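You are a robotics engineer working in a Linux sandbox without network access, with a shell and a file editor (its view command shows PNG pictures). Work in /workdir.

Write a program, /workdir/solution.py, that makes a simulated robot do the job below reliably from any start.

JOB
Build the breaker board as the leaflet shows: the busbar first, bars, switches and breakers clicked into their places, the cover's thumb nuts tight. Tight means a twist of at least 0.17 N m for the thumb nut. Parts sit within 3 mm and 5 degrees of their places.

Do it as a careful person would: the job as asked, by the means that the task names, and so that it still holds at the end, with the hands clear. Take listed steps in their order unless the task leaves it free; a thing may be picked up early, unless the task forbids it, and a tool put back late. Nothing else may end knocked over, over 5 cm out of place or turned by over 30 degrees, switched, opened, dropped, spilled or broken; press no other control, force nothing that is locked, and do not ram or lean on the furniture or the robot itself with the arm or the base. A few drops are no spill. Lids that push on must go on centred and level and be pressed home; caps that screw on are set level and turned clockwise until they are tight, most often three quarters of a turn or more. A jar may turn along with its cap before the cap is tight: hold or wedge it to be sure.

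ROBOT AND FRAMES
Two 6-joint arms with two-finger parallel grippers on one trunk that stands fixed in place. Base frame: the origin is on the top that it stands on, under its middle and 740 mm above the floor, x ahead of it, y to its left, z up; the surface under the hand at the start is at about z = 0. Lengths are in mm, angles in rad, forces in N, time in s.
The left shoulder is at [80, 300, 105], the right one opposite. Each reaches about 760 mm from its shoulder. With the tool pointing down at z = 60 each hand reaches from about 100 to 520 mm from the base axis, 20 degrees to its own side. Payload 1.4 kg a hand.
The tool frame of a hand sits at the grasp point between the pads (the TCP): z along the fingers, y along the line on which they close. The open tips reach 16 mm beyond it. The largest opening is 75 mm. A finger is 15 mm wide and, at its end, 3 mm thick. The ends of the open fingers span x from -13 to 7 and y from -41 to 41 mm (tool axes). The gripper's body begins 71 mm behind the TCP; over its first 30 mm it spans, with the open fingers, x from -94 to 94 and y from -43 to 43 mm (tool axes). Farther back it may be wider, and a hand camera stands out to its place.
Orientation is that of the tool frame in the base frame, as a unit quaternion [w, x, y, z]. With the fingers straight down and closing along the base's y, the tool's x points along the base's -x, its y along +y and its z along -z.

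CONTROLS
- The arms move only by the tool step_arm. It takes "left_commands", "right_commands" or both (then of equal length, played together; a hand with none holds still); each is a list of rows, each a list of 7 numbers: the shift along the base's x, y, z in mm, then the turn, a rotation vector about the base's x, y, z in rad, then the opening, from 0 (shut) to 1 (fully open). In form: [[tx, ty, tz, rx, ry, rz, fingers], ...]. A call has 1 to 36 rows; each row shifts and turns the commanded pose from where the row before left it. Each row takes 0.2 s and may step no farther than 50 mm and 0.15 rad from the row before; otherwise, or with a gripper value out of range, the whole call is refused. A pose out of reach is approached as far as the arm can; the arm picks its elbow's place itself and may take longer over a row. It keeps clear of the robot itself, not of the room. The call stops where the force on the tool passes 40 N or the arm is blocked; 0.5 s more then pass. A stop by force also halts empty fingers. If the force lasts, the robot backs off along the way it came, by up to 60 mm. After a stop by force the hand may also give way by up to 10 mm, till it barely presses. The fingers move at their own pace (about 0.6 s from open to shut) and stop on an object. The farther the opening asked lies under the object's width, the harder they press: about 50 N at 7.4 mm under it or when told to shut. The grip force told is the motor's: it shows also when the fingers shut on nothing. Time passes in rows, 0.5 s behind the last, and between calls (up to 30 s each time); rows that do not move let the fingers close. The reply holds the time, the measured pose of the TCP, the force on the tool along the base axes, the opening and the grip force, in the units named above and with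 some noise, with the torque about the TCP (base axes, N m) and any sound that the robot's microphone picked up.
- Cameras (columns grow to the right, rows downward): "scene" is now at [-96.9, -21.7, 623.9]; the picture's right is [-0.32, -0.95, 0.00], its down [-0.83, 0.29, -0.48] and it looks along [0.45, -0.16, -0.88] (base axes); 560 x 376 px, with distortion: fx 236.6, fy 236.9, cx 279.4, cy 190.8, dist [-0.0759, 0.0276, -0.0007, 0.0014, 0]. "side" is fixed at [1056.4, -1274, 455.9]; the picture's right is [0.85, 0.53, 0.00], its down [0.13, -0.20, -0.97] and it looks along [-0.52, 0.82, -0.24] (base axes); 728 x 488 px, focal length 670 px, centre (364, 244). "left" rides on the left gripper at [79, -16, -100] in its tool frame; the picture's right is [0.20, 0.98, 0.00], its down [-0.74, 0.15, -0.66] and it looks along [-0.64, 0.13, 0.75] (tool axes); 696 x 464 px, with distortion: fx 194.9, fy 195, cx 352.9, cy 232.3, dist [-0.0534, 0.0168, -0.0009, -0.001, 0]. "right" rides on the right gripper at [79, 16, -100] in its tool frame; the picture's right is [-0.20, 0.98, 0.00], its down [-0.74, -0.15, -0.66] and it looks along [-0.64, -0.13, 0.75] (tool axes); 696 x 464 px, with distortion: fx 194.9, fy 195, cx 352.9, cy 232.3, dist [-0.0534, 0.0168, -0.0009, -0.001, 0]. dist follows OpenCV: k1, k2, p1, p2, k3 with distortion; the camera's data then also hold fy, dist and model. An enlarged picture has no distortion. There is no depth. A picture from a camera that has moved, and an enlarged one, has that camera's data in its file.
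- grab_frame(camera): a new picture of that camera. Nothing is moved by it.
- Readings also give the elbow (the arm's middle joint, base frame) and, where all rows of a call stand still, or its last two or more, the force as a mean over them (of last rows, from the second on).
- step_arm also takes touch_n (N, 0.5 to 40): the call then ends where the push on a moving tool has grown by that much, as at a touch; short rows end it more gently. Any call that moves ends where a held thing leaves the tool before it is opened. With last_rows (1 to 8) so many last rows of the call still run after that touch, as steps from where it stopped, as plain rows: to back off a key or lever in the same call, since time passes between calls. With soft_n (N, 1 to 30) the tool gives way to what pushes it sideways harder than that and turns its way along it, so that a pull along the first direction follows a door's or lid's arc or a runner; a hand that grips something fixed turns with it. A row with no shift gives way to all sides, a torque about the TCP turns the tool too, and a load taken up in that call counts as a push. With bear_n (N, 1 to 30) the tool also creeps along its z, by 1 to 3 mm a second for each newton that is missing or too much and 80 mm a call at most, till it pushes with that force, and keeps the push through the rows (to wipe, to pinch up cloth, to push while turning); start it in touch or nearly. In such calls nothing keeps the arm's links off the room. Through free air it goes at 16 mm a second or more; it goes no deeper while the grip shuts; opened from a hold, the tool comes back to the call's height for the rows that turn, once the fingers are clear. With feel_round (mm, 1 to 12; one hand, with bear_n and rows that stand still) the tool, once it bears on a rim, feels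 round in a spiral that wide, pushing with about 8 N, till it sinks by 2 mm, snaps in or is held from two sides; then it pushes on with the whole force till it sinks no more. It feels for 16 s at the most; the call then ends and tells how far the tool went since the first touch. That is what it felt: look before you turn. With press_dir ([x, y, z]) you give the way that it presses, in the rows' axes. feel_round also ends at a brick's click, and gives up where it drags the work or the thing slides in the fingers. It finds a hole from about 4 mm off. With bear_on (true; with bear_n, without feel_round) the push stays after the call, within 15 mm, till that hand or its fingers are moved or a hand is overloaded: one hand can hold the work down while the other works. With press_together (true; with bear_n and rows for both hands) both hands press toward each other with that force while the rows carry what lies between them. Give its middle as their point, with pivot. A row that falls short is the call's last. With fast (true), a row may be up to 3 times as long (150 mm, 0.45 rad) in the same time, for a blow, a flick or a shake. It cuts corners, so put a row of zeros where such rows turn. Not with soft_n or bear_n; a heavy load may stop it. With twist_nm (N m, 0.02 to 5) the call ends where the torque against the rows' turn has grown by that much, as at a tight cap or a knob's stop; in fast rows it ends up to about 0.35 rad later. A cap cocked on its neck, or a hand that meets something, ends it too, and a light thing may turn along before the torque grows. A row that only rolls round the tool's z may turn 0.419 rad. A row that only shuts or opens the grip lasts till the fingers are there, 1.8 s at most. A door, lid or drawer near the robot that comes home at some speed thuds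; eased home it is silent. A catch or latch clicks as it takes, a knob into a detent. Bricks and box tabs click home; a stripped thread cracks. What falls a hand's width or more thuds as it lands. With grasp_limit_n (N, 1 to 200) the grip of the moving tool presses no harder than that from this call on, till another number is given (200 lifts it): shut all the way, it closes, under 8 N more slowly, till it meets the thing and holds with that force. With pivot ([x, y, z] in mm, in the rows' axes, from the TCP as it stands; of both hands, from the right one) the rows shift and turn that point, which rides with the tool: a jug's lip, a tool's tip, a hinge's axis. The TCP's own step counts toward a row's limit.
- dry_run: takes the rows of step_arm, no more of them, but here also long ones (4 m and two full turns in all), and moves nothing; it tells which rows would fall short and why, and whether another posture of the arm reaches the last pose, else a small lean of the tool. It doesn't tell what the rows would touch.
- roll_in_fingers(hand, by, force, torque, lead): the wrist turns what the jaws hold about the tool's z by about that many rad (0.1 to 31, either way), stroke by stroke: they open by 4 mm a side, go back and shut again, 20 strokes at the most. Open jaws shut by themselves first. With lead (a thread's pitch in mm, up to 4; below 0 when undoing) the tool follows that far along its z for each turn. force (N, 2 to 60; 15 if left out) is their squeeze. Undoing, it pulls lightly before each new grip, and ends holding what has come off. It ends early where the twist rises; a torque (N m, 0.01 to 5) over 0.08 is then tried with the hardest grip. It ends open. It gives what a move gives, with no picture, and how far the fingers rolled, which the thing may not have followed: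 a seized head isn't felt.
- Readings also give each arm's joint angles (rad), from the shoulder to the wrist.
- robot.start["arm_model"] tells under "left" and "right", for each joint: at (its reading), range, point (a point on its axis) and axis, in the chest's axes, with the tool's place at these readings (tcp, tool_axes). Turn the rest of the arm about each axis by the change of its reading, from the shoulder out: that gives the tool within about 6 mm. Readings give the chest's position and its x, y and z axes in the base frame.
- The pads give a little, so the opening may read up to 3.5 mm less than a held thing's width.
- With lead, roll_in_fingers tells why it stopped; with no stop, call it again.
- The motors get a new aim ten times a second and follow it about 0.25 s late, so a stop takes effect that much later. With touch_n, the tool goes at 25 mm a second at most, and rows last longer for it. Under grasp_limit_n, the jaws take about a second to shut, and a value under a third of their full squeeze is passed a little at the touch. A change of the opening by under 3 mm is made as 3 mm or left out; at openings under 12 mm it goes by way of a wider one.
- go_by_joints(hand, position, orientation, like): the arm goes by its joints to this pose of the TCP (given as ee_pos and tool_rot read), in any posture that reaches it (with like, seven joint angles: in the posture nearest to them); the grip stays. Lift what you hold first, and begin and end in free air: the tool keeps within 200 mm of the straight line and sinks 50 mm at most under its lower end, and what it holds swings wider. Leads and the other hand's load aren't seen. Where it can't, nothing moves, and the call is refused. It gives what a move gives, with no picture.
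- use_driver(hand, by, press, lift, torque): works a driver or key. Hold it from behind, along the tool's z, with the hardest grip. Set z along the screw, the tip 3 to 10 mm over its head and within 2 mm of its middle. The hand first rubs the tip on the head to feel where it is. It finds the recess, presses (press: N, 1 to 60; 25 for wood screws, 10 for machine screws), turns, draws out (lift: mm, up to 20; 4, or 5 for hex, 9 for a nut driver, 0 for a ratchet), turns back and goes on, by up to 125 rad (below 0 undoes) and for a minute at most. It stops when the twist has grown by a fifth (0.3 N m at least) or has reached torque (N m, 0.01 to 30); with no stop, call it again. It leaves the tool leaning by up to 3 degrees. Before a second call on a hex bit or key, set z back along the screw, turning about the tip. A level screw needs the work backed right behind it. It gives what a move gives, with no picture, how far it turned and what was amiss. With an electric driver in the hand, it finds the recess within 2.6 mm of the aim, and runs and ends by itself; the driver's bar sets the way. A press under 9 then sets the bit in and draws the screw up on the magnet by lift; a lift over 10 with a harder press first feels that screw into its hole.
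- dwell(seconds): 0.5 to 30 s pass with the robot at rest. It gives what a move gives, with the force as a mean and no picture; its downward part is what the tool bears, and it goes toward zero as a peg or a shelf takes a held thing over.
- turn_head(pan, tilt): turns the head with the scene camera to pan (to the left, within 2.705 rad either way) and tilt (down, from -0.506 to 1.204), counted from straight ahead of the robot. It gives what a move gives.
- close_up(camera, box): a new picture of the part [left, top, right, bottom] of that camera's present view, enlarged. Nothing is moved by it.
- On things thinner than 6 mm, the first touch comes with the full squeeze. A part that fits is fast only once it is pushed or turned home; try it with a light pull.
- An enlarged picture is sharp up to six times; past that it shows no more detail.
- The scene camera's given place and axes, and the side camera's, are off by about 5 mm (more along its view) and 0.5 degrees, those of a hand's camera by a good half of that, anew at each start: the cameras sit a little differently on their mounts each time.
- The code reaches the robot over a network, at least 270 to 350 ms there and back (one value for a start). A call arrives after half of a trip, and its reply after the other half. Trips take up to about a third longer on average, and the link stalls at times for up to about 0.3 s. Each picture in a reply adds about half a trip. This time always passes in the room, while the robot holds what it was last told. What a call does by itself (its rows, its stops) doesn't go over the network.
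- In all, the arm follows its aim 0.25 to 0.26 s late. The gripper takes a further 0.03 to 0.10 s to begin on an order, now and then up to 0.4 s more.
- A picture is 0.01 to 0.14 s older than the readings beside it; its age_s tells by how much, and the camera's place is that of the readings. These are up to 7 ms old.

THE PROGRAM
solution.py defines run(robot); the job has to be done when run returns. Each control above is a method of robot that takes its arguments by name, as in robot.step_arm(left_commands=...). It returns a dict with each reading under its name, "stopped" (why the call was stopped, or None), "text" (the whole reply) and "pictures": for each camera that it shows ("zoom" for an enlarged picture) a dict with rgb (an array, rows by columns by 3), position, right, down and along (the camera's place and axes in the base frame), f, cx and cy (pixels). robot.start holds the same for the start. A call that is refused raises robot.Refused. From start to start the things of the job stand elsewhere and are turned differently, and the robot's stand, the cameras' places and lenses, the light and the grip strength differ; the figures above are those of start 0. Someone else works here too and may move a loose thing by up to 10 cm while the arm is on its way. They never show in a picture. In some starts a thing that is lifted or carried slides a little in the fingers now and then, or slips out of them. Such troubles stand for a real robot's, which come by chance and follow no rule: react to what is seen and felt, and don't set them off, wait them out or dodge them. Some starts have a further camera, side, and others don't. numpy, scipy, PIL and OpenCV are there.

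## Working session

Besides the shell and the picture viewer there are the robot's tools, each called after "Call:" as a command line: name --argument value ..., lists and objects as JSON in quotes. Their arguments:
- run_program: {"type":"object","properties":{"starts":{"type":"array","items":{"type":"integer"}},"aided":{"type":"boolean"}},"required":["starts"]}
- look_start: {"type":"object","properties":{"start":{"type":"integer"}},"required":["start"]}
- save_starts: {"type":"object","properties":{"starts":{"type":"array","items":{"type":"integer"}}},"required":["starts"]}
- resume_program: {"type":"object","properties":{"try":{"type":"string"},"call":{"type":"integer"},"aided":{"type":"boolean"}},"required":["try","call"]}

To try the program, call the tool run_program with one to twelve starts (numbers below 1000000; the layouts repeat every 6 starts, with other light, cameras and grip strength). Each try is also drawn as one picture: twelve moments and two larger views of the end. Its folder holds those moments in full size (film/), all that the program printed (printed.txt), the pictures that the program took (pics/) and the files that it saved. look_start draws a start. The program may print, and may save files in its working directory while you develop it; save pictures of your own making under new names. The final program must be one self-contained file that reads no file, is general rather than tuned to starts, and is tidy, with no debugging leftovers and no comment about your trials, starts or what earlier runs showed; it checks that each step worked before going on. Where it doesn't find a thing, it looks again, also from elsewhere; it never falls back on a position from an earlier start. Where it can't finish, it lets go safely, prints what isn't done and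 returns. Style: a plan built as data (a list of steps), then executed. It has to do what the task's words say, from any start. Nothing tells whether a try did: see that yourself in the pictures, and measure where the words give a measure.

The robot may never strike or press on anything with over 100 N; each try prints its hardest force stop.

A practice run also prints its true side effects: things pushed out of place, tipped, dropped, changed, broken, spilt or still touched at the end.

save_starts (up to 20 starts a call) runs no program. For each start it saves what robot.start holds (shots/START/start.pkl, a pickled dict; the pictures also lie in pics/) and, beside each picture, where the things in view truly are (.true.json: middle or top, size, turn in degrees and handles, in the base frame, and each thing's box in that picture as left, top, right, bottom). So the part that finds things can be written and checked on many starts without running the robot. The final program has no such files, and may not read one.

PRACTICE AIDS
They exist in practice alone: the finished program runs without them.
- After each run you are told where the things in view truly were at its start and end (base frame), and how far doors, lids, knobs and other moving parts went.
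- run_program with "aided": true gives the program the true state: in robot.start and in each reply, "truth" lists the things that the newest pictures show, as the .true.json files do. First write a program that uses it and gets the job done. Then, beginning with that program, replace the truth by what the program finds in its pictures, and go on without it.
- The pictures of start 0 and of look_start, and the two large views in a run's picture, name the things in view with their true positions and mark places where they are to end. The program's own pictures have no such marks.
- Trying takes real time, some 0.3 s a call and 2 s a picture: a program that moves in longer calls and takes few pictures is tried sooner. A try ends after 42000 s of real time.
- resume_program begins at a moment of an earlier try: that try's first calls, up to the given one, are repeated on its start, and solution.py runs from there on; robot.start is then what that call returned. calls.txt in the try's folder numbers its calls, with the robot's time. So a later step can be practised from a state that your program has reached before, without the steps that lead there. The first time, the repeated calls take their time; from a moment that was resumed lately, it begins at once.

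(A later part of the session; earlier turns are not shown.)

Call:
run_program --starts '[0,1,2,3,4,5]' --aided true

```text
start 0: the program ran to its end; ended at 2 s after 3 calls; force stops 0; side effects: none; picture: runs/003_start0/film.png
truly, at the start (base frame, mm): comb busbar middle [437.0, -408.0, 10.0], turned -21.0 degrees; breaker board cover middle [661.0, -305.0, 41.0], turned -43.0 degrees; blue neutral bar middle [491.0, -336.0, 10.0], turned -57.0 degrees; green earth bar middle [594.0, -419.0, 10.0], turned -34.0 degrees; black main switch middle [326.0, 147.0, 37.0], turned -11.0 degrees; orange safety switch middle [213.0, -238.0, 37.0], turned -66.0 degrees; red breaker middle [219.0, -54.0, 37.0], turned -54.0 degrees; yellow breaker middle [360.0, 1.0, 37.0], turned -58.0 degrees; yellow breaker middle [123.0, 44.0, 37.0], turned -71.0 degrees; blue breaker middle [126.0, -107.0, 37.0], turned -72.0 degrees; blue breaker middle [220.0, 194.0, 37.0], turned -43.0 degrees; green breaker middle [335.0, 50.0, 37.0], turned -49.0 degrees; thumb nut middle [300.0, -280.0, 9.0], turned -62.0 degrees; thumb nut middle [367.0, -284.0, 9.0], turned -48.0 degrees; torch middle [297.0, 410.0, 22.0], turned -25.0 degrees; leaflet middle [639.0, 34.0, 133.0], turned -44.0 degrees
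truly, at the end (base frame, mm): comb busbar middle [437.0, -408.0, 10.0], turned -21.0 degrees; breaker board cover middle [661.0, -305.0, 41.0], turned -43.0 degrees; blue neutral bar middle [491.0, -336.0, 10.0], turned -57.0 degrees; green earth bar middle [594.0, -419.0, 10.0], turned -34.0 degrees; black main switch middle [326.0, 147.0, 37.0], turned -11.0 degrees; orange safety switch middle [213.0, -238.0, 37.0], turned -66.0 degrees; red breaker middle [219.0, -54.0, 37.0], turned -54.0 degrees; yellow breaker middle [360.0, 1.0, 37.0], turned -58.0 degrees; yellow breaker middle [123.0, 44.0, 37.0], turned -71.0 degrees; blue breaker middle [126.0, -107.0, 37.0], turned -72.0 degrees; blue breaker middle [220.0, 194.0, 37.0], turned -43.0 degrees; green breaker middle [335.0, 50.0, 37.0], turned -49.0 degrees; thumb nut middle [300.0, -280.0, 9.0], turned -62.0 degrees; thumb nut middle [367.0, -284.0, 9.0], turned -48.0 degrees; torch middle [297.0, 410.0, 22.0], turned -25.0 degrees; leaflet middle [639.0, 34.0, 133.0], turned -44.0 degrees
[('comb busbar', [437.0, -408.0, 10.0], -21.0), ('breaker board cover', [661.0, -305.0, 41.0], -43.0), ('blue neutral bar', [491.0, -336.0, 10.0], -57.0), ('green earth bar', [594.0, -419.0, 10.0], -34.0), ('black main switch', [326.0, 147.0, 37.0], -11.0), ('orange safety switch', [213.0, -238.0, 37.0], -66.0), ('red breaker', [219.0, -54.0, 37.0], -54.0), ('yellow breaker', [360.0, 1.0, 37.0], -58.0), ('yellow breaker', [123.0, 44.0, 37.0], -71.0), ('blue breaker', [126.0, -107.0, 37.0], -72.0), ('blue breaker', [220.0, 194.0, 37.0], -43.0), ('green breaker', [335.0, 50.0, 37.0], -49.0), ('thumb nut', [300.0, -280.0, 9.0], -62.0), ('thumb nut', [367.0, -284.0, 9.0], -48.0), ('torch', [297.0, 410.0, 22.0], -25.0), ('leaflet',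 [639.0, 34.0, 133.0], -44.0)]
2.21 times; it has an f, cx and cy of its own
{'position': array([-96.9, -21.7, 623.9]), 'right': array([-0.3247, -0.9458,  0.    ]), 'down': array([-0.8305,  0.2851, -0.4786]), 'along': array([ 0.4526, -0.1554, -0.878 ]), 'f': 522.1, 'cx': 488.5, 'cy': 443.4, 'age_s': 0.045, 'rgb': (375, 560, 3)}
{'position': array([-96.9, -21.7, 623.9]), 'right': array([-0.3247, -0.9458,  0.    ]), 'down': array([-0.8305,  0.2851, -0.4786]), 'along': array([ 0.4526, -0.1554, -0.878 ]), 'f': 1052.7, 'cx': 690.5, 'cy': 557.4, 'age_s': 0.043, 'rgb': (375, 560, 3)}
{'position': array([-96.9, -21.7, 623.9]), 'right': array([-0.3247, -0.9458,  0.    ]), 'down': array([-0.8305,  0.2851, -0.4786]), 'along': array([ 0.4526, -0.1554, -0.878 ]), 'f': 791.5, 'cx': 312.9, 'cy': 368.0, 'age_s': 0.032, 'rgb': (375, 560, 3)}

start 1: the program ran to its end; ended at 2 s after 3 calls; force stops 0; side effects: none; picture: runs/003_start1/film.png
truly, at the start (base frame, mm): comb busbar middle [339.0, -476.0, 10.0], turned -59.0 degrees; breaker board cover middle [636.0, -340.0, 41.0], turned -42.0 degrees; blue neutral bar middle [468.0, -399.0, 10.0], turned -45.0 degrees; green earth bar middle [534.0, -513.0, 10.0], turned -39.0 degrees; black main switch middle [251.0, 72.0, 37.0], turned -30.0 degrees; orange safety switch middle [128.0, -158.0, 37.0], turned -37.0 degrees; red breaker middle [36.0, -86.0, 37.0], turned -53.0 degrees; yellow breaker middle [200.0, -57.0, 37.0], turned -27.0 degrees; yellow breaker middle [59.0, 113.0, 37.0], turned -73.0 degrees; blue breaker middle [240.0, -100.0, 37.0], turned -28.0 degrees; blue breaker middle [111.0, -2.0, 37.0], turned -29.0 degrees; green breaker middle [184.0, 124.0, 37.0], turned -67.0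 degrees; thumb nut middle [266.0, -270.0, 9.0], turned -37.0 degrees; thumb nut middle [320.0, -323.0, 9.0], turned -39.0 degrees; torch middle [262.0, 375.0, 22.0], turned -25.0 degrees; leaflet middle [648.0, -26.0, 133.0], turned -46.0 degrees
truly, at the end (base frame, mm): comb busbar middle [339.0, -476.0, 10.0], turned -59.0 degrees; breaker board cover middle [636.0, -340.0, 41.0], turned -42.0 degrees; blue neutral bar middle [468.0, -399.0, 10.0], turned -45.0 degrees; green earth bar middle [534.0, -513.0, 10.0], turned -39.0 degrees; black main switch middle [251.0, 72.0, 37.0], turned -30.0 degrees; orange safety switch middle [128.0, -158.0, 37.0], turned -37.0 degrees; red breaker middle [36.0, -86.0, 37.0], turned -53.0 degrees; yellow breaker middle [200.0, -57.0, 37.0], turned -27.0 degrees; yellow breaker middle [59.0, 113.0, 37.0], turned -73.0 degrees; blue breaker middle [240.0, -100.0, 37.0], turned -28.0 degrees; blue breaker middle [111.0, -2.0, 37.0], turned -29.0 degrees; green breaker middle [184.0, 124.0, 37.0], turned -67.0 degrees; thumb nut middle [266.0, -270.0, 9.0], turned -37.0 degrees; thumb nut middle [320.0, -323.0, 9.0], turned -39.0 degrees; torch middle [262.0, 375.0, 22.0], turned -25.0 degrees; leaflet middle [648.0, -26.0, 133.0], turned -46.0 degrees
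[('comb busbar', [339.0, -476.0, 10.0], -59.0), ('breaker board cover', [636.0, -340.0, 41.0], -42.0), ('blue neutral bar', [468.0, -399.0, 10.0], -45.0), ('green earth bar', [534.0, -513.0, 10.0], -39.0), ('black main switch', [251.0, 72.0, 37.0], -30.0), ('orange safety switch', [128.0, -158.0, 37.0], -37.0), ('red breaker', [36.0, -86.0, 37.0], -53.0), ('yellow breaker', [200.0, -57.0, 37.0], -27.0), ('yellow breaker', [59.0, 113.0, 37.0], -73.0), ('blue breaker', [240.0, -100.0, 37.0], -28.0), ('blue breaker', [111.0, -2.0, 37.0], -29.0), ('green breaker', [184.0, 124.0, 37.0], -67.0), ('thumb nut', [266.0, -270.0, 9.0], -37.0), ('thumb nut', [320.0, -323.0, 9.0], -39.0), ('torch', [262.0, 375.0, 22.0], -25.0), ('leaflet', [648.0, -26.0, 133.0], -46.0)]
2.32 times; it has an f, cx and cy of its own
{'position': array([-100.7,  -27.9,  622.7]), 'right': array([-0.4256, -0.9049,  0.    ]), 'down': array([-0.8017,  0.3771, -0.4637]), 'along': array([ 0.4196, -0.1974, -0.886 ]), 'f': 563.3, 'cx': 527.4, 'cy': 465.3, 'age_s': 0.1, 'rgb': (375, 560, 3)}
{'position': array([-100.7,  -27.9,  622.7]), 'right': array([-0.4256, -0.9049,  0.    ]), 'down': array([-0.8017,  0.3771, -0.4637]), 'along': array([ 0.4196, -0.1974, -0.886 ]), 'f': 1076.0, 'cx': 743.7, 'cy': 592.5, 'age_s': 0.088, 'rgb': (375, 560, 3)}
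{'position': array([-100.7,  -27.9,  622.7]), 'right': array([-0.4256, -0.9049,  0.    ]), 'down': array([-0.8017,  0.3771, -0.4637]), 'along': array([ 0.4196, -0.1974, -0.886 ]), 'f': 810.2, 'cx': 381.3, 'cy': 384.7, 'age_s': 0.087, 'rgb': (375, 560, 3)}

start 2: the program ran to its end; ended at 1 s after 3 calls; force stops 0; side effects: none; picture: runs/003_start2/film.png
truly, at the start (base frame, mm): comb busbar middle [376.0, -443.0, 10.0], turned -40.0 degrees; breaker board cover middle [665.0, -325.0, 41.0], turned -51.0 degrees; blue neutral bar middle [430.0, -337.0, 10.0], turned -37.0 degrees; green earth bar middle [556.0, -447.0, 10.0], turned -52.0 degrees; black main switch middle [261.0, 43.0, 37.0], turned -41.0 degrees; orange safety switch middle [213.0, -216.0, 37.0], turned -62.0 degrees; red breaker middle [110.0, 21.0, 37.0], turned -65.0 degrees; yellow breaker middle [375.0, 37.0, 37.0], turned -46.0 degrees; yellow breaker middle [58.0, 90.0, 37.0], turned -66.0 degrees; blue breaker middle [153.0, -20.0, 37.0], turned -31.0 degrees; blue breaker middle [278.0, 195.0, 37.0], turned -63.0 degrees; green breaker middle [354.0, 105.0, 37.0], turned -45.0 degrees; thumb nut middle [288.0, -248.0, 9.0], turned -64.0 degrees; thumb nut middle [353.0, -311.0, 9.0], turned -60.0 degrees; torch middle [297.0, 410.0, 22.0], turned -25.0 degrees; leaflet middle [638.0, 48.0, 133.0], turned -46.0 degrees
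truly, at the end (base frame, mm): comb busbar middle [376.0, -443.0, 10.0], turned -40.0 degrees; breaker board cover middle [665.0, -325.0, 41.0], turned -51.0 degrees; blue neutral bar middle [430.0, -337.0, 10.0], turned -37.0 degrees; green earth bar middle [556.0, -447.0, 10.0], turned -52.0 degrees; black main switch middle [261.0, 43.0, 37.0], turned -41.0 degrees; orange safety switch middle [213.0, -216.0, 37.0], turned -62.0 degrees; red breaker middle [110.0, 21.0, 37.0], turned -65.0 degrees; yellow breaker middle [375.0, 37.0, 37.0], turned -46.0 degrees; yellow breaker middle [58.0, 90.0, 37.0], turned -66.0 degrees; blue breaker middle [153.0, -20.0, 37.0], turned -31.0 degrees; blue breaker middle [278.0, 195.0, 37.0], turned -63.0 degrees; green breaker middle [354.0, 105.0, 37.0], turned -45.0 degrees; thumb nut middle [288.0, -248.0, 9.0], turned -64.0 degrees; thumb nut middle [353.0, -311.0, 9.0], turned -60.0 degrees; torch middle [297.0, 410.0, 22.0], turned -25.0 degrees; leaflet middle [638.0, 48.0, 133.0], turned -46.0 degrees
[('comb busbar', [376.0, -443.0, 10.0], -40.0), ('breaker board cover', [665.0, -325.0, 41.0], -51.0), ('blue neutral bar', [430.0, -337.0, 10.0], -37.0), ('green earth bar', [556.0, -447.0, 10.0], -52.0), ('black main switch', [261.0, 43.0, 37.0], -41.0), ('orange safety switch', [213.0, -216.0, 37.0], -62.0), ('red breaker', [110.0, 21.0, 37.0], -65.0), ('yellow breaker', [375.0, 37.0, 37.0], -46.0), ('yellow breaker', [58.0, 90.0, 37.0], -66.0), ('blue breaker', [153.0, -20.0, 37.0], -31.0), ('blue breaker', [278.0, 195.0, 37.0], -63.0), ('green breaker', [354.0, 105.0, 37.0], -45.0), ('thumb nut', [288.0, -248.0, 9.0], -64.0), ('thumb nut', [353.0, -311.0, 9.0], -60.0), ('torch', [297.0, 410.0, 22.0], -25.0), ('leaflet',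 [638.0, 48.0, 133.0], -46.0)]
2.49 times; it has an f, cx and cy of its own
{'position': array([-88.8,  -7.5, 628.8]), 'right': array([-0.1051, -0.9945,  0.    ]), 'down': array([-0.8367,  0.0884, -0.5405]), 'along': array([ 0.5375, -0.0568, -0.8414]), 'f': 763.2, 'cx': 411.1, 'cy': 491.7, 'age_s': 0.02, 'rgb': (375, 560, 3)}
{'position': array([-88.8,  -7.5, 628.8]), 'right': array([-0.1051, -0.9945,  0.    ]), 'down': array([-0.8367,  0.0884, -0.5405]), 'along': array([ 0.5375, -0.0568, -0.8414]), 'f': 1395.2, 'cx': 514.0, 'cy': 634.0, 'age_s': 0.022, 'rgb': (375, 560, 3)}
{'position': array([-88.8,  -7.5, 628.8]), 'right': array([-0.1051, -0.9945,  0.    ]), 'down': array([-0.8367,  0.0884, -0.5405]), 'along': array([ 0.5375, -0.0568, -0.8414]), 'f': 1034.6, 'cx': 144.4, 'cy': 327.0, 'age_s': 0.033, 'rgb': (375, 560, 3)}

start 3: the program ran to its end; ended at 2 s after 3 calls; force stops 0; side effects: none; picture: runs/003_start3/film.png
truly, at the start (base frame, mm): comb busbar middle [418.0, -408.0, 10.0], turned -59.0 degrees; breaker board cover middle [700.0, -302.0, 41.0], turned -52.0 degrees; blue neutral bar middle [506.0, -327.0, 10.0], turned -72.0 degrees; green earth bar middle [575.0, -491.0, 10.0], turned -14.0 degrees; black main switch middle [353.0, 155.0, 37.0], turned -73.0 degrees; orange safety switch middle [176.0, -94.0, 37.0], turned -67.0 degrees; red breaker middle [133.0, 23.0, 37.0], turned -64.0 degrees; yellow breaker middle [402.0, 74.0, 37.0], turned -40.0 degrees; yellow breaker middle [84.0, -78.0, 37.0], turned -41.0 degrees; blue breaker middle [240.0, 24.0, 37.0], turned -28.0 degrees; blue breaker middle [120.0, 130.0, 37.0], turned -67.0 degrees; green breaker middle [202.0, 101.0, 37.0], turned -59.0 degrees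; thumb nut middle [259.0, -195.0, 9.0], turned -23.0 degrees; thumb nut middle [280.0, -247.0, 9.0], turned -27.0 degrees; torch middle [297.0, 410.0, 22.0], turned -25.0 degrees; leaflet middle [656.0, 61.0, 133.0], turned -46.0 degrees
truly, at the end (base frame, mm): comb busbar middle [418.0, -408.0, 10.0], turned -59.0 degrees; breaker board cover middle [700.0, -302.0, 41.0], turned -52.0 degrees; blue neutral bar middle [506.0, -327.0, 10.0], turned -72.0 degrees; green earth bar middle [575.0, -491.0, 10.0], turned -14.0 degrees; black main switch middle [353.0, 155.0, 37.0], turned -73.0 degrees; orange safety switch middle [176.0, -94.0, 37.0], turned -67.0 degrees; red breaker middle [133.0, 23.0, 37.0], turned -64.0 degrees; yellow breaker middle [402.0, 74.0, 37.0], turned -40.0 degrees; yellow breaker middle [84.0, -78.0, 37.0], turned -41.0 degrees; blue breaker middle [240.0, 24.0, 37.0], turned -28.0 degrees; blue breaker middle [120.0, 130.0, 37.0], turned -67.0 degrees; green breaker middle [202.0, 101.0, 37.0], turned -59.0 degrees; thumb nut middle [259.0, -195.0, 9.0], turned -23.0 degrees; thumb nut middle [280.0, -247.0, 9.0], turned -27.0 degrees; torch middle [297.0, 410.0, 22.0], turned -25.0 degrees; leaflet middle [656.0, 61.0, 133.0], turned -46.0 degrees
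[('comb busbar', [418.0, -408.0, 10.0], -59.0), ('breaker board cover', [700.0, -302.0, 41.0], -52.0), ('blue neutral bar', [506.0, -327.0, 10.0], -72.0), ('green earth bar', [575.0, -491.0, 10.0], -14.0), ('black main switch', [353.0, 155.0, 37.0], -73.0), ('orange safety switch', [176.0, -94.0, 37.0], -67.0), ('red breaker', [133.0, 23.0, 37.0], -64.0), ('yellow breaker', [402.0, 74.0, 37.0], -40.0), ('yellow breaker', [84.0, -78.0, 37.0], -41.0), ('blue breaker', [240.0, 24.0, 37.0], -28.0), ('blue breaker', [120.0, 130.0, 37.0], -67.0), ('green breaker', [202.0, 101.0, 37.0], -59.0), ('thumb nut', [259.0, -195.0, 9.0], -23.0), ('thumb nut', [280.0, -247.0, 9.0], -27.0), ('torch', [297.0, 410.0, 22.0], -25.0), ('leaflet', [656.0, 61.0, 133.0], -46.0)]
2.22 times; it has an f, cx and cy of its own
{'position': array([-90.4, -16.2, 628.7]), 'right': array([-0.2261, -0.9741,  0.    ]), 'down': array([-0.8204,  0.1904, -0.5391]), 'along': array([ 0.5252, -0.1219, -0.8422]), 'f': 560.9, 'cx': 459.1, 'cy': 425.9, 'age_s': 0.032, 'rgb': (375, 560, 3)}
{'position': array([-90.4, -16.2, 628.7]), 'right': array([-0.2261, -0.9741,  0.    ]), 'down': array([-0.8204,  0.1904, -0.5391]), 'along': array([ 0.5252, -0.1219, -0.8422]), 'f': 1140.8, 'cx': 633.8, 'cy': 523.8, 'age_s': 0.047, 'rgb': (375, 560, 3)}
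{'position': array([-90.4, -16.2, 628.7]), 'right': array([-0.2261, -0.9741,  0.    ]), 'down': array([-0.8204,  0.1904, -0.5391]), 'along': array([ 0.5252, -0.1219, -0.8422]), 'f': 852.7, 'cx': 247.2, 'cy': 313.7, 'age_s': 0.032, 'rgb': (375, 560, 3)}

start 4: the program ran to its end; ended at 2 s after 3 calls; force stops 0; side effects: none; picture: runs/003_start4/film.png
truly, at the start (base frame, mm): comb busbar middle [410.0, -455.0, 10.0], turned -76.0 degrees; breaker board cover middle [675.0, -326.0, 41.0], turned -45.0 degrees; blue neutral bar middle [496.0, -322.0, 10.0], turned -52.0 degrees; green earth bar middle [567.0, -396.0, 10.0], turned -73.0 degrees; black main switch middle [302.0, 95.0, 37.0], turned -63.0 degrees; orange safety switch middle [176.0, -131.0, 37.0], turned -34.0 degrees; red breaker middle [117.0, 18.0, 37.0], turned -65.0 degrees; yellow breaker middle [347.0, 23.0, 37.0], turned -73.0 degrees; yellow breaker middle [67.0, 110.0, 37.0], turned -11.0 degrees; blue breaker middle [97.0, -111.0, 37.0], turned -46.0 degrees; blue breaker middle [166.0, -4.0, 37.0], turned -43.0 degrees; green breaker middle [213.0, 140.0, 37.0], turned -41.0 degrees; thumb nut middle [275.0, -78.0, 9.0], turned -57.0 degrees; thumb nut middle [297.0, -233.0, 9.0], turned -47.0 degrees; torch middle [297.0, 410.0, 22.0], turned -25.0 degrees; leaflet middle [700.0, -44.0, 133.0], turned -47.0 degrees
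truly, at the end (base frame, mm): comb busbar middle [410.0, -455.0, 10.0], turned -76.0 degrees; breaker board cover middle [675.0, -326.0, 41.0], turned -45.0 degrees; blue neutral bar middle [496.0, -322.0, 10.0], turned -52.0 degrees; green earth bar middle [567.0, -396.0, 10.0], turned -73.0 degrees; black main switch middle [302.0, 95.0, 37.0], turned -63.0 degrees; orange safety switch middle [176.0, -131.0, 37.0], turned -34.0 degrees; red breaker middle [117.0, 18.0, 37.0], turned -65.0 degrees; yellow breaker middle [347.0, 23.0, 37.0], turned -73.0 degrees; yellow breaker middle [67.0, 110.0, 37.0], turned -11.0 degrees; blue breaker middle [97.0, -111.0, 37.0], turned -46.0 degrees; blue breaker middle [166.0, -4.0, 37.0], turned -43.0 degrees; green breaker middle [213.0, 140.0, 37.0], turned -41.0 degrees; thumb nut middle [275.0, -78.0, 9.0], turned -57.0 degrees; thumb nut middle [297.0, -233.0, 9.0], turned -47.0 degrees; torch middle [297.0, 410.0, 22.0], turned -25.0 degrees; leaflet middle [700.0, -44.0, 133.0], turned -47.0 degrees
[('comb busbar', [410.0, -455.0, 10.0], -76.0), ('breaker board cover', [675.0, -326.0, 41.0], -45.0), ('blue neutral bar', [496.0, -322.0, 10.0], -52.0), ('green earth bar', [567.0, -396.0, 10.0], -73.0), ('black main switch', [302.0, 95.0, 37.0], -63.0), ('orange safety switch', [176.0, -131.0, 37.0], -34.0), ('red breaker', [117.0, 18.0, 37.0], -65.0), ('yellow breaker', [347.0, 23.0, 37.0], -73.0), ('yellow breaker', [67.0, 110.0, 37.0], -11.0), ('blue breaker', [97.0, -111.0, 37.0], -46.0), ('blue breaker', [166.0, -4.0, 37.0], -43.0), ('green breaker', [213.0, 140.0, 37.0], -41.0), ('thumb nut', [275.0, -78.0, 9.0], -57.0), ('thumb nut', [297.0, -233.0, 9.0], -47.0), ('torch', [297.0, 410.0, 22.0], -25.0), ('leaflet',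 [700.0, -44.0, 133.0], -47.0)]
2.34 times; it has an f, cx and cy of its own
{'position': array([-92. , -10.1, 625.9]), 'right': array([-0.1468, -0.9892,  0.    ]), 'down': array([-0.854 ,  0.1267, -0.5046]), 'along': array([ 0.4991, -0.0741, -0.8634]), 'f': 541.3, 'cx': 338.8, 'cy': 468.8, 'age_s': 0.051, 'rgb': (375, 560, 3)}
{'position': array([-92. , -10.1, 625.9]), 'right': array([-0.1468, -0.9892,  0.    ]), 'down': array([-0.854 ,  0.1267, -0.5046]), 'along': array([ 0.4991, -0.0741, -0.8634]), 'f': 1040.5, 'cx': 389.1, 'cy': 600.0, 'age_s': 0.031, 'rgb': (375, 560, 3)}
{'position': array([-92. , -10.1, 625.9]), 'right': array([-0.1468, -0.9892,  0.    ]), 'down': array([-0.854 ,  0.1267, -0.5046]), 'along': array([ 0.4991, -0.0741, -0.8634]), 'f': 774.5, 'cx': 202.4, 'cy': 334.1, 'age_s': 0.05, 'rgb': (375, 560, 3)}

start 5: the program ran to its end; ended at 2 s after 3 calls; force stops 0; side effects: none; picture: runs/003_start5/film.png
truly, at the start (base frame, mm): comb busbar middle [472.0, -414.0, 10.0], turned -22.0 degrees; breaker board cover middle [673.0, -363.0, 41.0], turned -47.0 degrees; blue neutral bar middle [502.0, -354.0, 10.0], turned -45.0 degrees; green earth bar middle [596.0, -449.0, 10.0], turned -49.0 degrees; black main switch middle [388.0, 103.0, 37.0], turned -14.0 degrees; orange safety switch middle [193.0, -221.0, 37.0], turned -75.0 degrees; red breaker middle [133.0, 12.0, 37.0], turned -58.0 degrees; yellow breaker middle [257.0, -43.0, 37.0], turned -45.0 degrees; yellow breaker middle [49.0, 95.0, 37.0], turned -30.0 degrees; blue breaker middle [189.0, -6.0, 37.0], turned -47.0 degrees; blue breaker middle [135.0, 103.0, 37.0], turned -60.0 degrees; green breaker middle [243.0, 146.0, 37.0], turned -74.0 degrees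; thumb nut middle [302.0, -237.0, 9.0], turned -45.0 degrees; thumb nut middle [323.0, -296.0, 9.0], turned -54.0 degrees; torch middle [297.0, 410.0, 22.0], turned -25.0 degrees; leaflet middle [739.0, -100.0, 133.0], turned -49.0 degrees
truly, at the end (base frame, mm): comb busbar middle [472.0, -414.0, 10.0], turned -22.0 degrees; breaker board cover middle [673.0, -363.0, 41.0], turned -47.0 degrees; blue neutral bar middle [502.0, -354.0, 10.0], turned -45.0 degrees; green earth bar middle [596.0, -449.0, 10.0], turned -49.0 degrees; black main switch middle [388.0, 103.0, 37.0], turned -14.0 degrees; orange safety switch middle [193.0, -221.0, 37.0], turned -75.0 degrees; red breaker middle [133.0, 12.0, 37.0], turned -58.0 degrees; yellow breaker middle [257.0, -43.0, 37.0], turned -45.0 degrees; yellow breaker middle [49.0, 95.0, 37.0], turned -30.0 degrees; blue breaker middle [189.0, -6.0, 37.0], turned -47.0 degrees; blue breaker middle [135.0, 103.0, 37.0], turned -60.0 degrees; green breaker middle [243.0, 146.0, 37.0], turned -74.0 degrees; thumb nut middle [302.0, -237.0, 9.0], turned -45.0 degrees; thumb nut middle [323.0, -296.0, 9.0], turned -54.0 degrees; torch middle [297.0, 410.0, 22.0], turned -25.0 degrees; leaflet middle [739.0, -100.0, 133.0], turned -49.0 degrees
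[('comb busbar', [472.0, -414.0, 10.0], -22.0), ('breaker board cover', [673.0, -363.0, 41.0], -47.0), ('blue neutral bar', [502.0, -354.0, 10.0], -45.0), ('green earth bar', [596.0, -449.0, 10.0], -49.0), ('black main switch', [388.0, 103.0, 37.0], -14.0), ('orange safety switch', [193.0, -221.0, 37.0], -75.0), ('red breaker', [133.0, 12.0, 37.0], -58.0), ('yellow breaker', [257.0, -43.0, 37.0], -45.0), ('yellow breaker', [49.0, 95.0, 37.0], -30.0), ('blue breaker', [189.0, -6.0, 37.0], -47.0), ('blue breaker', [135.0, 103.0, 37.0], -60.0), ('green breaker', [243.0, 146.0, 37.0], -74.0), ('thumb nut', [302.0, -237.0, 9.0], -45.0), ('thumb nut', [323.0, -296.0, 9.0], -54.0), ('torch', [297.0, 410.0, 22.0], -25.0), ('leaflet', [739.0, -100.0, 133.0], -49.0)]
2.73 times; it has an f, cx and cy of its own
{'position': array([-100.1,  -20.9,  620.9]), 'right': array([-0.3301, -0.9439,  0.    ]), 'down': array([-0.8485,  0.2968, -0.4381]), 'along': array([ 0.4135, -0.1446, -0.8989]), 'f': 611.8, 'cx': 440.7, 'cy': 547.3, 'age_s': 0.023, 'rgb': (375, 560, 3)}
{'position': array([-100.1,  -20.9,  620.9]), 'right': array([-0.3301, -0.9439,  0.    ]), 'down': array([-0.8485,  0.2968, -0.4381]), 'along': array([ 0.4135, -0.1446, -0.8989]), 'f': 983.8, 'cx': 532.8, 'cy': 696.6, 'age_s': 0.046, 'rgb': (375, 560, 3)}
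{'position': array([-100.1,  -20.9,  620.9]), 'right': array([-0.3301, -0.9439,  0.    ]), 'down': array([-0.8485,  0.2968, -0.4381]), 'along': array([ 0.4135, -0.1446, -0.8989]), 'f': 745.3, 'cx': 316.2, 'cy': 401.1, 'age_s': 0.025, 'rgb': (375, 560, 3)}
```

```bash
cd /workdir; ls runs/003_start0 runs/003_start0/*/; cat runs/003_start0/calls.txt; cat > mont.py <<'E'
import sys
from PIL import Image
def mont(files,out,cols=3,scale=1.0):
    ims=[Image.open(f).convert('RGB') if isinstance(f,str) else Image.fromarray(f) for f in files]
    ims=[i.resize((int(i.width*scale),int(i.height*scale)),Image.LANCZOS) for i in ims]
    w=max(i.width for i in ims);h=max(i.height for i in ims)
    m=Image.new('RGB',(w*min(cols,len(ims)),h*((len(ims)+cols-1)//cols)))
    for k,i in enumerate(ims): m.paste(i,(w*(k%cols),h*(k//cols)))
    m.save(out)
if __name__=='__main__':
    mont(sys.argv[4:],sys.argv[1],int(sys.argv[2]),float(sys.argv[3]))
E
python3 mont.py pics/m.png 3 1 runs/003_start?/pics/001_zoom.png;python3 mont.py pics/m2.png 3 1 runs/003_start?/pics/002_zoom.png;python3 mont.py pics/m3.png 3 1 runs/003_start?/pics/003_zoom.png
```

```text
runs/003_start0:
calls.txt
film
film.png
pics
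printed.txt
solution.py

runs/003_start0/film/:
00_0s.png
01_0s.png
02_0s.png
03_0s.png
04_0s.png
05_0s.png
06_2s.png
07_2s.png
08_2s.png
09_2s.png
10_2s.png
11_2s.png

runs/003_start0/pics/:
000_left.json
000_left.png
000_right.json
000_right.png
000_scene.json
000_scene.png
000_side.json
000_side.png
001_zoom.json
001_zoom.png
002_zoom.json
002_zoom.png
003_zoom.json
003_zoom.png
1 0.2 s close_up
2 0.8 s close_up
3 1.3 s close_up
```

View /workdir/pics/m.png

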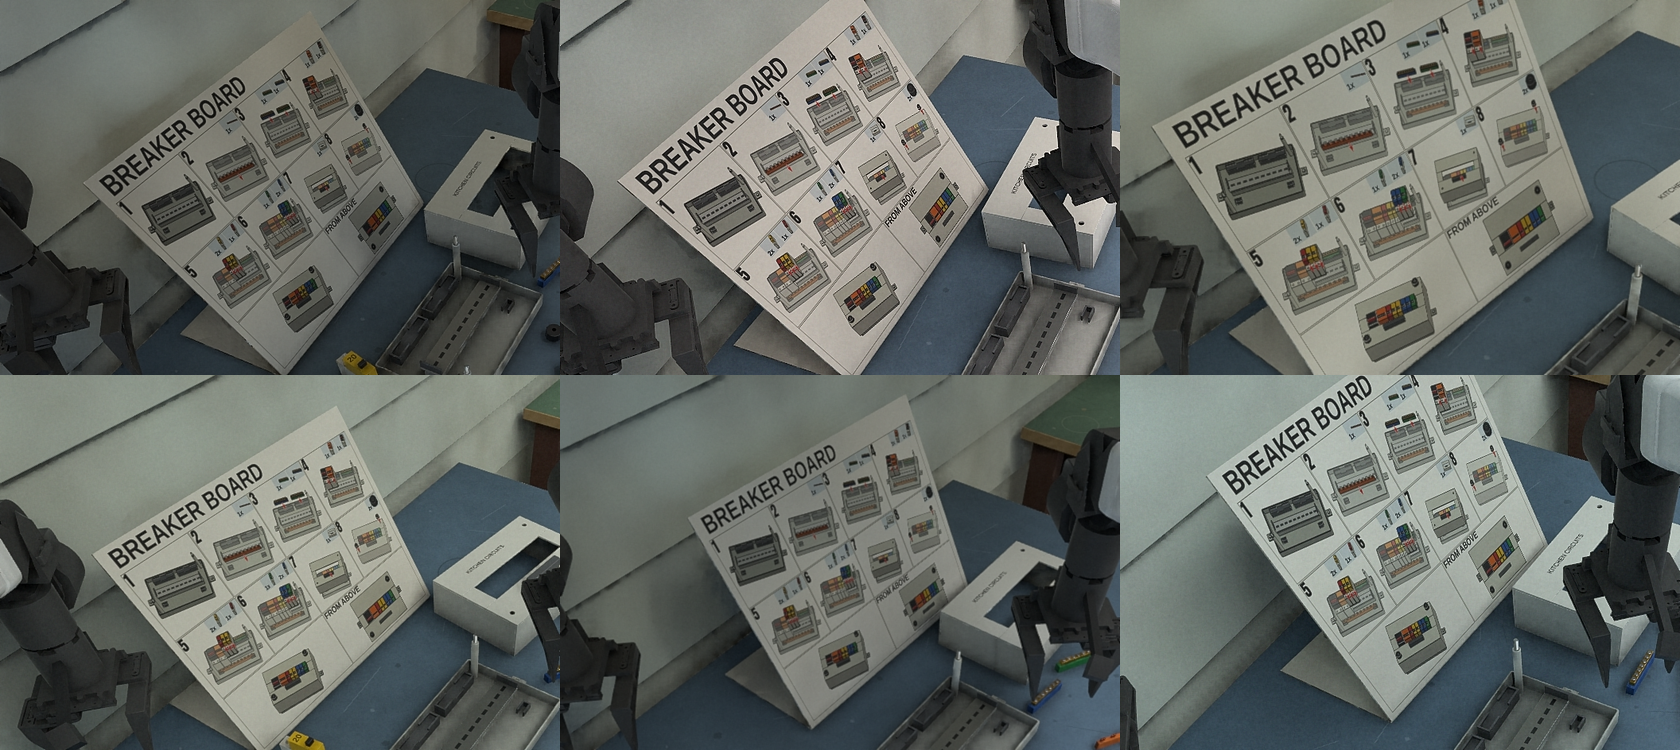

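View /workdir/pics/m3.png

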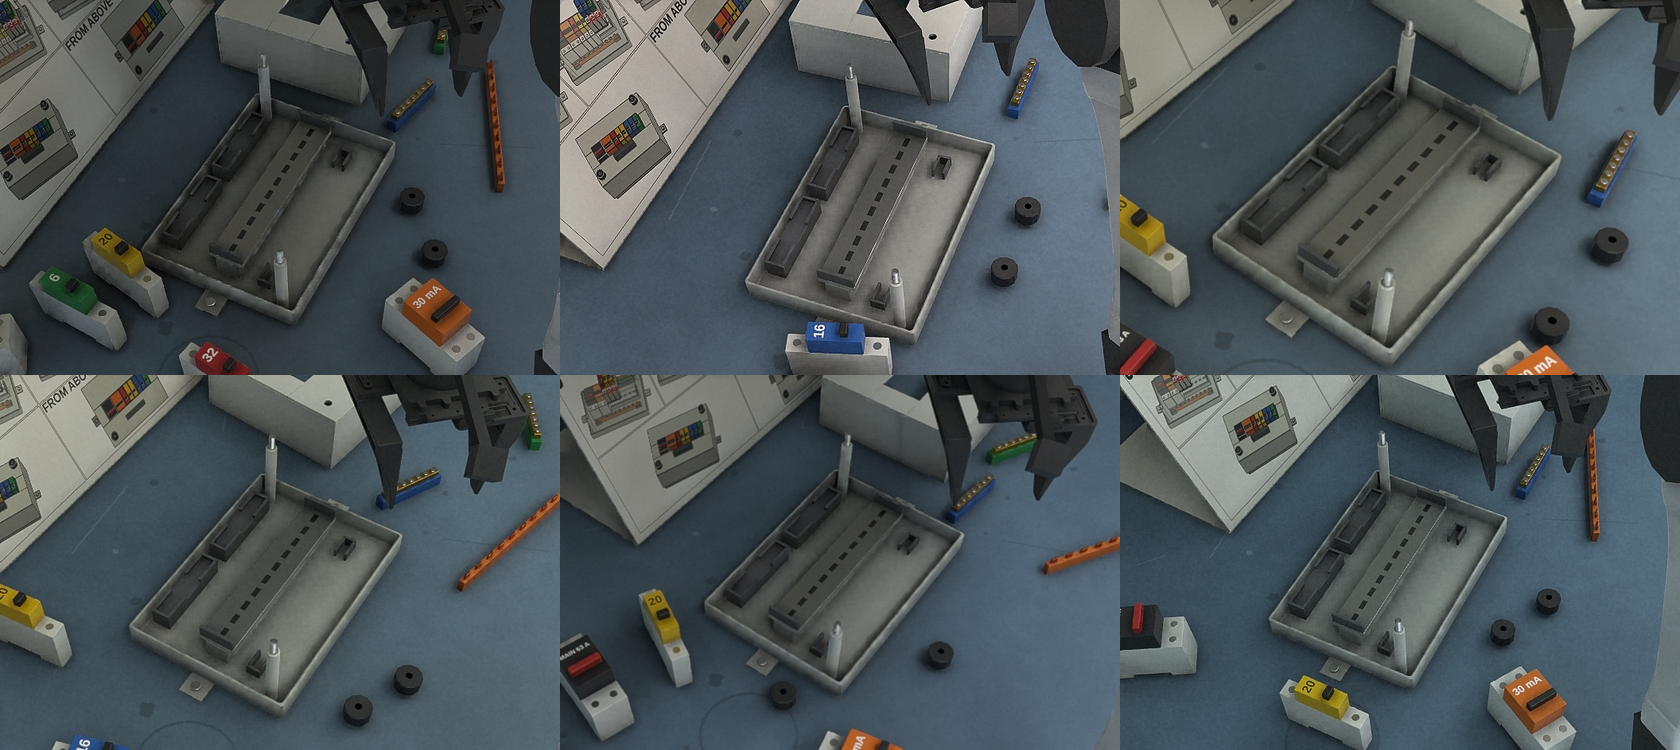

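View /workdir/runs/003_start0/film.png

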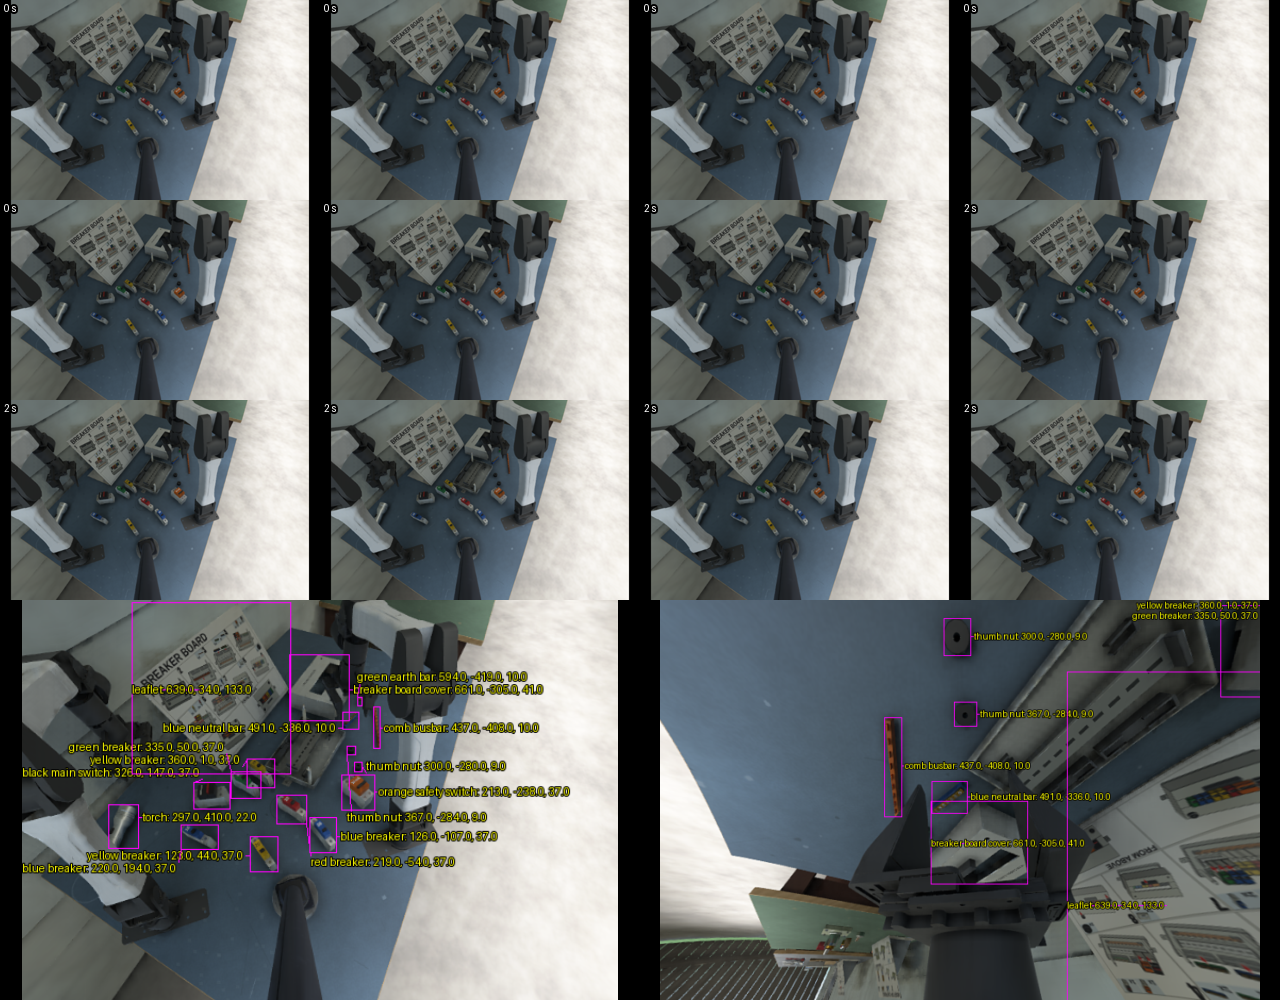

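```bash
cd /workdir; cat > solution.py <<'E'
import numpy as np, cv2
from scipy.spatial.transform import Rotation as Ro
def proj(c,P):
    d=np.asarray(P,float)-c['position']
    x,y,z=d@c['right'],d@c['down'],d@c['along']
    x/=z;y/=z
    k=c.get('dist',[0]*5); r2=x*x+y*y; s=1+k[0]*r2+k[1]*r2*r2
    return np.array([c['f']*x*s+c['cx'],c['f']*y*s+c['cy']])
def run(robot):
    rows=[[0,0,25,0,0,0,1]]*6+[[0,15,0,0,0,0.1,1]]*8+[[0,0,0,0,0,0,1]]*2
    r=robot.step_arm(right_commands=rows)
    print(r['text']); print(r.keys(), r['pictures'].keys())
    r=robot.grab_frame(camera='right')
    print(r['text']); print(r.keys())
    c=r['pictures']['right']
    a=np.radians(-44); ex=np.array([np.cos(a),np.sin(a),0]); ey=np.array([-np.sin(a),np.cos(a),0])
    up=np.array([0,0,1.])*0.89+ey*0.45
    C=np.array([639,34,133.])-ey*30
    for v in (75,0,-80):
        for u in (-150,-50,50,150):
            p=proj(c,C+u*ex+v*up)
            try:
                r=robot.close_up(camera='right',box=[int(p[0]-58),int(p[1]-39),int(p[0]+58),int(p[1]+39)])
            except robot.Refused as e: print(e)
    print(r['text'])
    print(robot.dry_run(right_commands=[[0,0,300,0,0,0,1],[300,0,0,0,0,0,1]]))
    print(dir(robot))
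E
```

```text
(no output)
```

Call:
run_program --starts '[6]'

```text
start 6: the program ran to its end; ended at 7 s after 15 calls; force stops 0; side effects: none; picture: runs/004_start6/film.png
truly, at the start (base frame, mm): comb busbar middle [437.0, -408.0, 10.0], turned -21.0 degrees; breaker board cover middle [661.0, -305.0, 41.0], turned -43.0 degrees; blue neutral bar middle [491.0, -336.0, 10.0], turned -57.0 degrees; green earth bar middle [594.0, -419.0, 10.0], turned -34.0 degrees; black main switch middle [326.0, 147.0, 37.0], turned -11.0 degrees; orange safety switch middle [213.0, -238.0, 37.0], turned -66.0 degrees; red breaker middle [219.0, -54.0, 37.0], turned -54.0 degrees; yellow breaker middle [360.0, 1.0, 37.0], turned -58.0 degrees; yellow breaker middle [123.0, 44.0, 37.0], turned -71.0 degrees; blue breaker middle [126.0, -107.0, 37.0], turned -72.0 degrees; blue breaker middle [220.0, 194.0, 37.0], turned -43.0 degrees; green breaker middle [335.0, 50.0, 37.0], turned -49.0 degrees; thumb nut middle [300.0, -280.0, 9.0], turned -62.0 degrees; thumb nut middle [367.0, -284.0, 9.0], turned -48.0 degrees; torch middle [297.0, 410.0, 22.0], turned -25.0 degrees; leaflet middle [639.0, 34.0, 133.0], turned -44.0 degrees
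truly, at the end (base frame, mm): comb busbar middle [437.0, -408.0, 10.0], turned -21.0 degrees; breaker board cover middle [661.0, -305.0, 41.0], turned -43.0 degrees; blue neutral bar middle [491.0, -336.0, 10.0], turned -57.0 degrees; green earth bar middle [594.0, -419.0, 10.0], turned -34.0 degrees; black main switch middle [326.0, 147.0, 37.0], turned -11.0 degrees; orange safety switch middle [213.0, -238.0, 37.0], turned -66.0 degrees; red breaker middle [219.0, -54.0, 37.0], turned -54.0 degrees; yellow breaker middle [360.0, 1.0, 37.0], turned -58.0 degrees; yellow breaker middle [123.0, 44.0, 37.0], turned -71.0 degrees; blue breaker middle [126.0, -107.0, 37.0], turned -72.0 degrees; blue breaker middle [220.0, 194.0, 37.0], turned -43.0 degrees; green breaker middle [335.0, 50.0, 37.0], turned -49.0 degrees; thumb nut middle [300.0, -280.0, 9.0], turned -62.0 degrees; thumb nut middle [367.0, -284.0, 9.0], turned -48.0 degrees; torch middle [297.0, 410.0, 22.0], turned -25.0 degrees; leaflet middle [639.0, 34.0, 133.0], turned -44.0 degrees
rce: [0.5, -0.2, 1.1]
left_torque: [-0.02, 0.02, -0.01]
left_width: 75.0
left_finger_force: 0.1
left_joint angles: [0.012, 0.442, 0.0, 1.328, 1.381, 1.559, 0.019]
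left_elbow: [193.1, 298.0, 344.1]
right_ee_pos: [397.7, -293.3, 147.5]
right_tool_rot: [-0.004, 0.004, 1.0, 0.007]
right_wrist_force: [-1.7, -0.4, -1.5]
right_torque: [0.01, -0.02, 0.0]
right_width: 75.0
right_finger_force: 0.1
right_joint angles: [0.01, 0.454, 0.0, 1.178, 1.518, 1.555, 0.017]
right_elbow: [195.8, -298.9, 342.0]
right hand out of reach, approached as far as the arm can: row 2 (row 2: joint 4 at its end (1 is at the shoulder); short by 23.0 mm and 0.0 rad)
right joints allow a turn about the tool's z of: [2.094, -2.094]
chest position: [-0.0, -0.1, 105.0]
chest axes: [[1.0, 0.0, 0.0], [0.0, 1.0, 0.0], [0.0, 0.0, 1.0]]
head pan, tilt: [-0.077, 0.935]
dict_keys(['stopped', 'text', 't', 'left_ee_pos', 'left_tool_rot', 'left_wrist_force', 'left_torque', 'left_width', 'left_finger_force', 'left_joint angles', 'left_elbow', 'right_ee_pos', 'right_tool_rot', 'right_wrist_force', 'right_torque', 'right_width', 'right_finger_force', 'right_joint angles', 'right_elbow', 'right hand out of reach, approached as far as the arm can', "right joints allow a turn about the tool's z of", 'chest position', 'chest axes', 'head pan, tilt', 'pictures']) dict_keys([])
taken
dict_keys(['stopped', 'text', 'taken', 'pictures'])
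3458 is not a number from 0 to 696
887 is not a number from 0 to 696
712 is not a number from 0 to 696
1107 is not a number from 0 to 696
757 is not a number from 0 to 696
705 is not a number from 0 to 696
5.54 times; it has an f, cx and cy of its own
{'stopped': None, 'text': 'right hand would fall short: row 1, 2 (row 1: joint 4 at its end (1 is at the shoulder); short by 299.0 mm and 0.0 rad; no clear posture reaches the last pose from here)', 'right hand would fall short': 'row 1, 2 (row 1: joint 4 at its end (1 is at the shoulder); short by 299.0 mm and 0.0 rad; no clear posture reaches the last pose from here)', 'pictures': {}}
['Refused', '__class__', '__delattr__', '__dict__', '__dir__', '__doc__', '__eq__', '__firstlineno__', '__format__', '__ge__', '__getattr__', '__getattribute__', '__getstate__', '__gt__', '__hash__', '__init__', '__init_subclass__', '__le__', '__lt__', '__module__', '__ne__', '__new__', '__reduce__', '__reduce_ex__', '__repr__', '__setattr__', '__sizeof__', '__static_attributes__', '__str__', '__subclasshook__', '__weakref__', '_answer', '_n', 'start']
```

```bash
cd /workdir; ls runs/004_start6/pics/; python3 mont.py pics/m.png 3 0.8 runs/004_start6/pics/00[2-9]*.png
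```

```text
000_left.json
000_left.png
000_right.json
000_right.png
000_scene.json
000_scene.png
000_side.json
000_side.png
002_right.json
002_right.png
003_zoom.json
003_zoom.png
004_zoom.json
004_zoom.png
005_zoom.json
005_zoom.png
006_zoom.json
006_zoom.png
008_zoom.json
008_zoom.png
009_zoom.json
009_zoom.png
```

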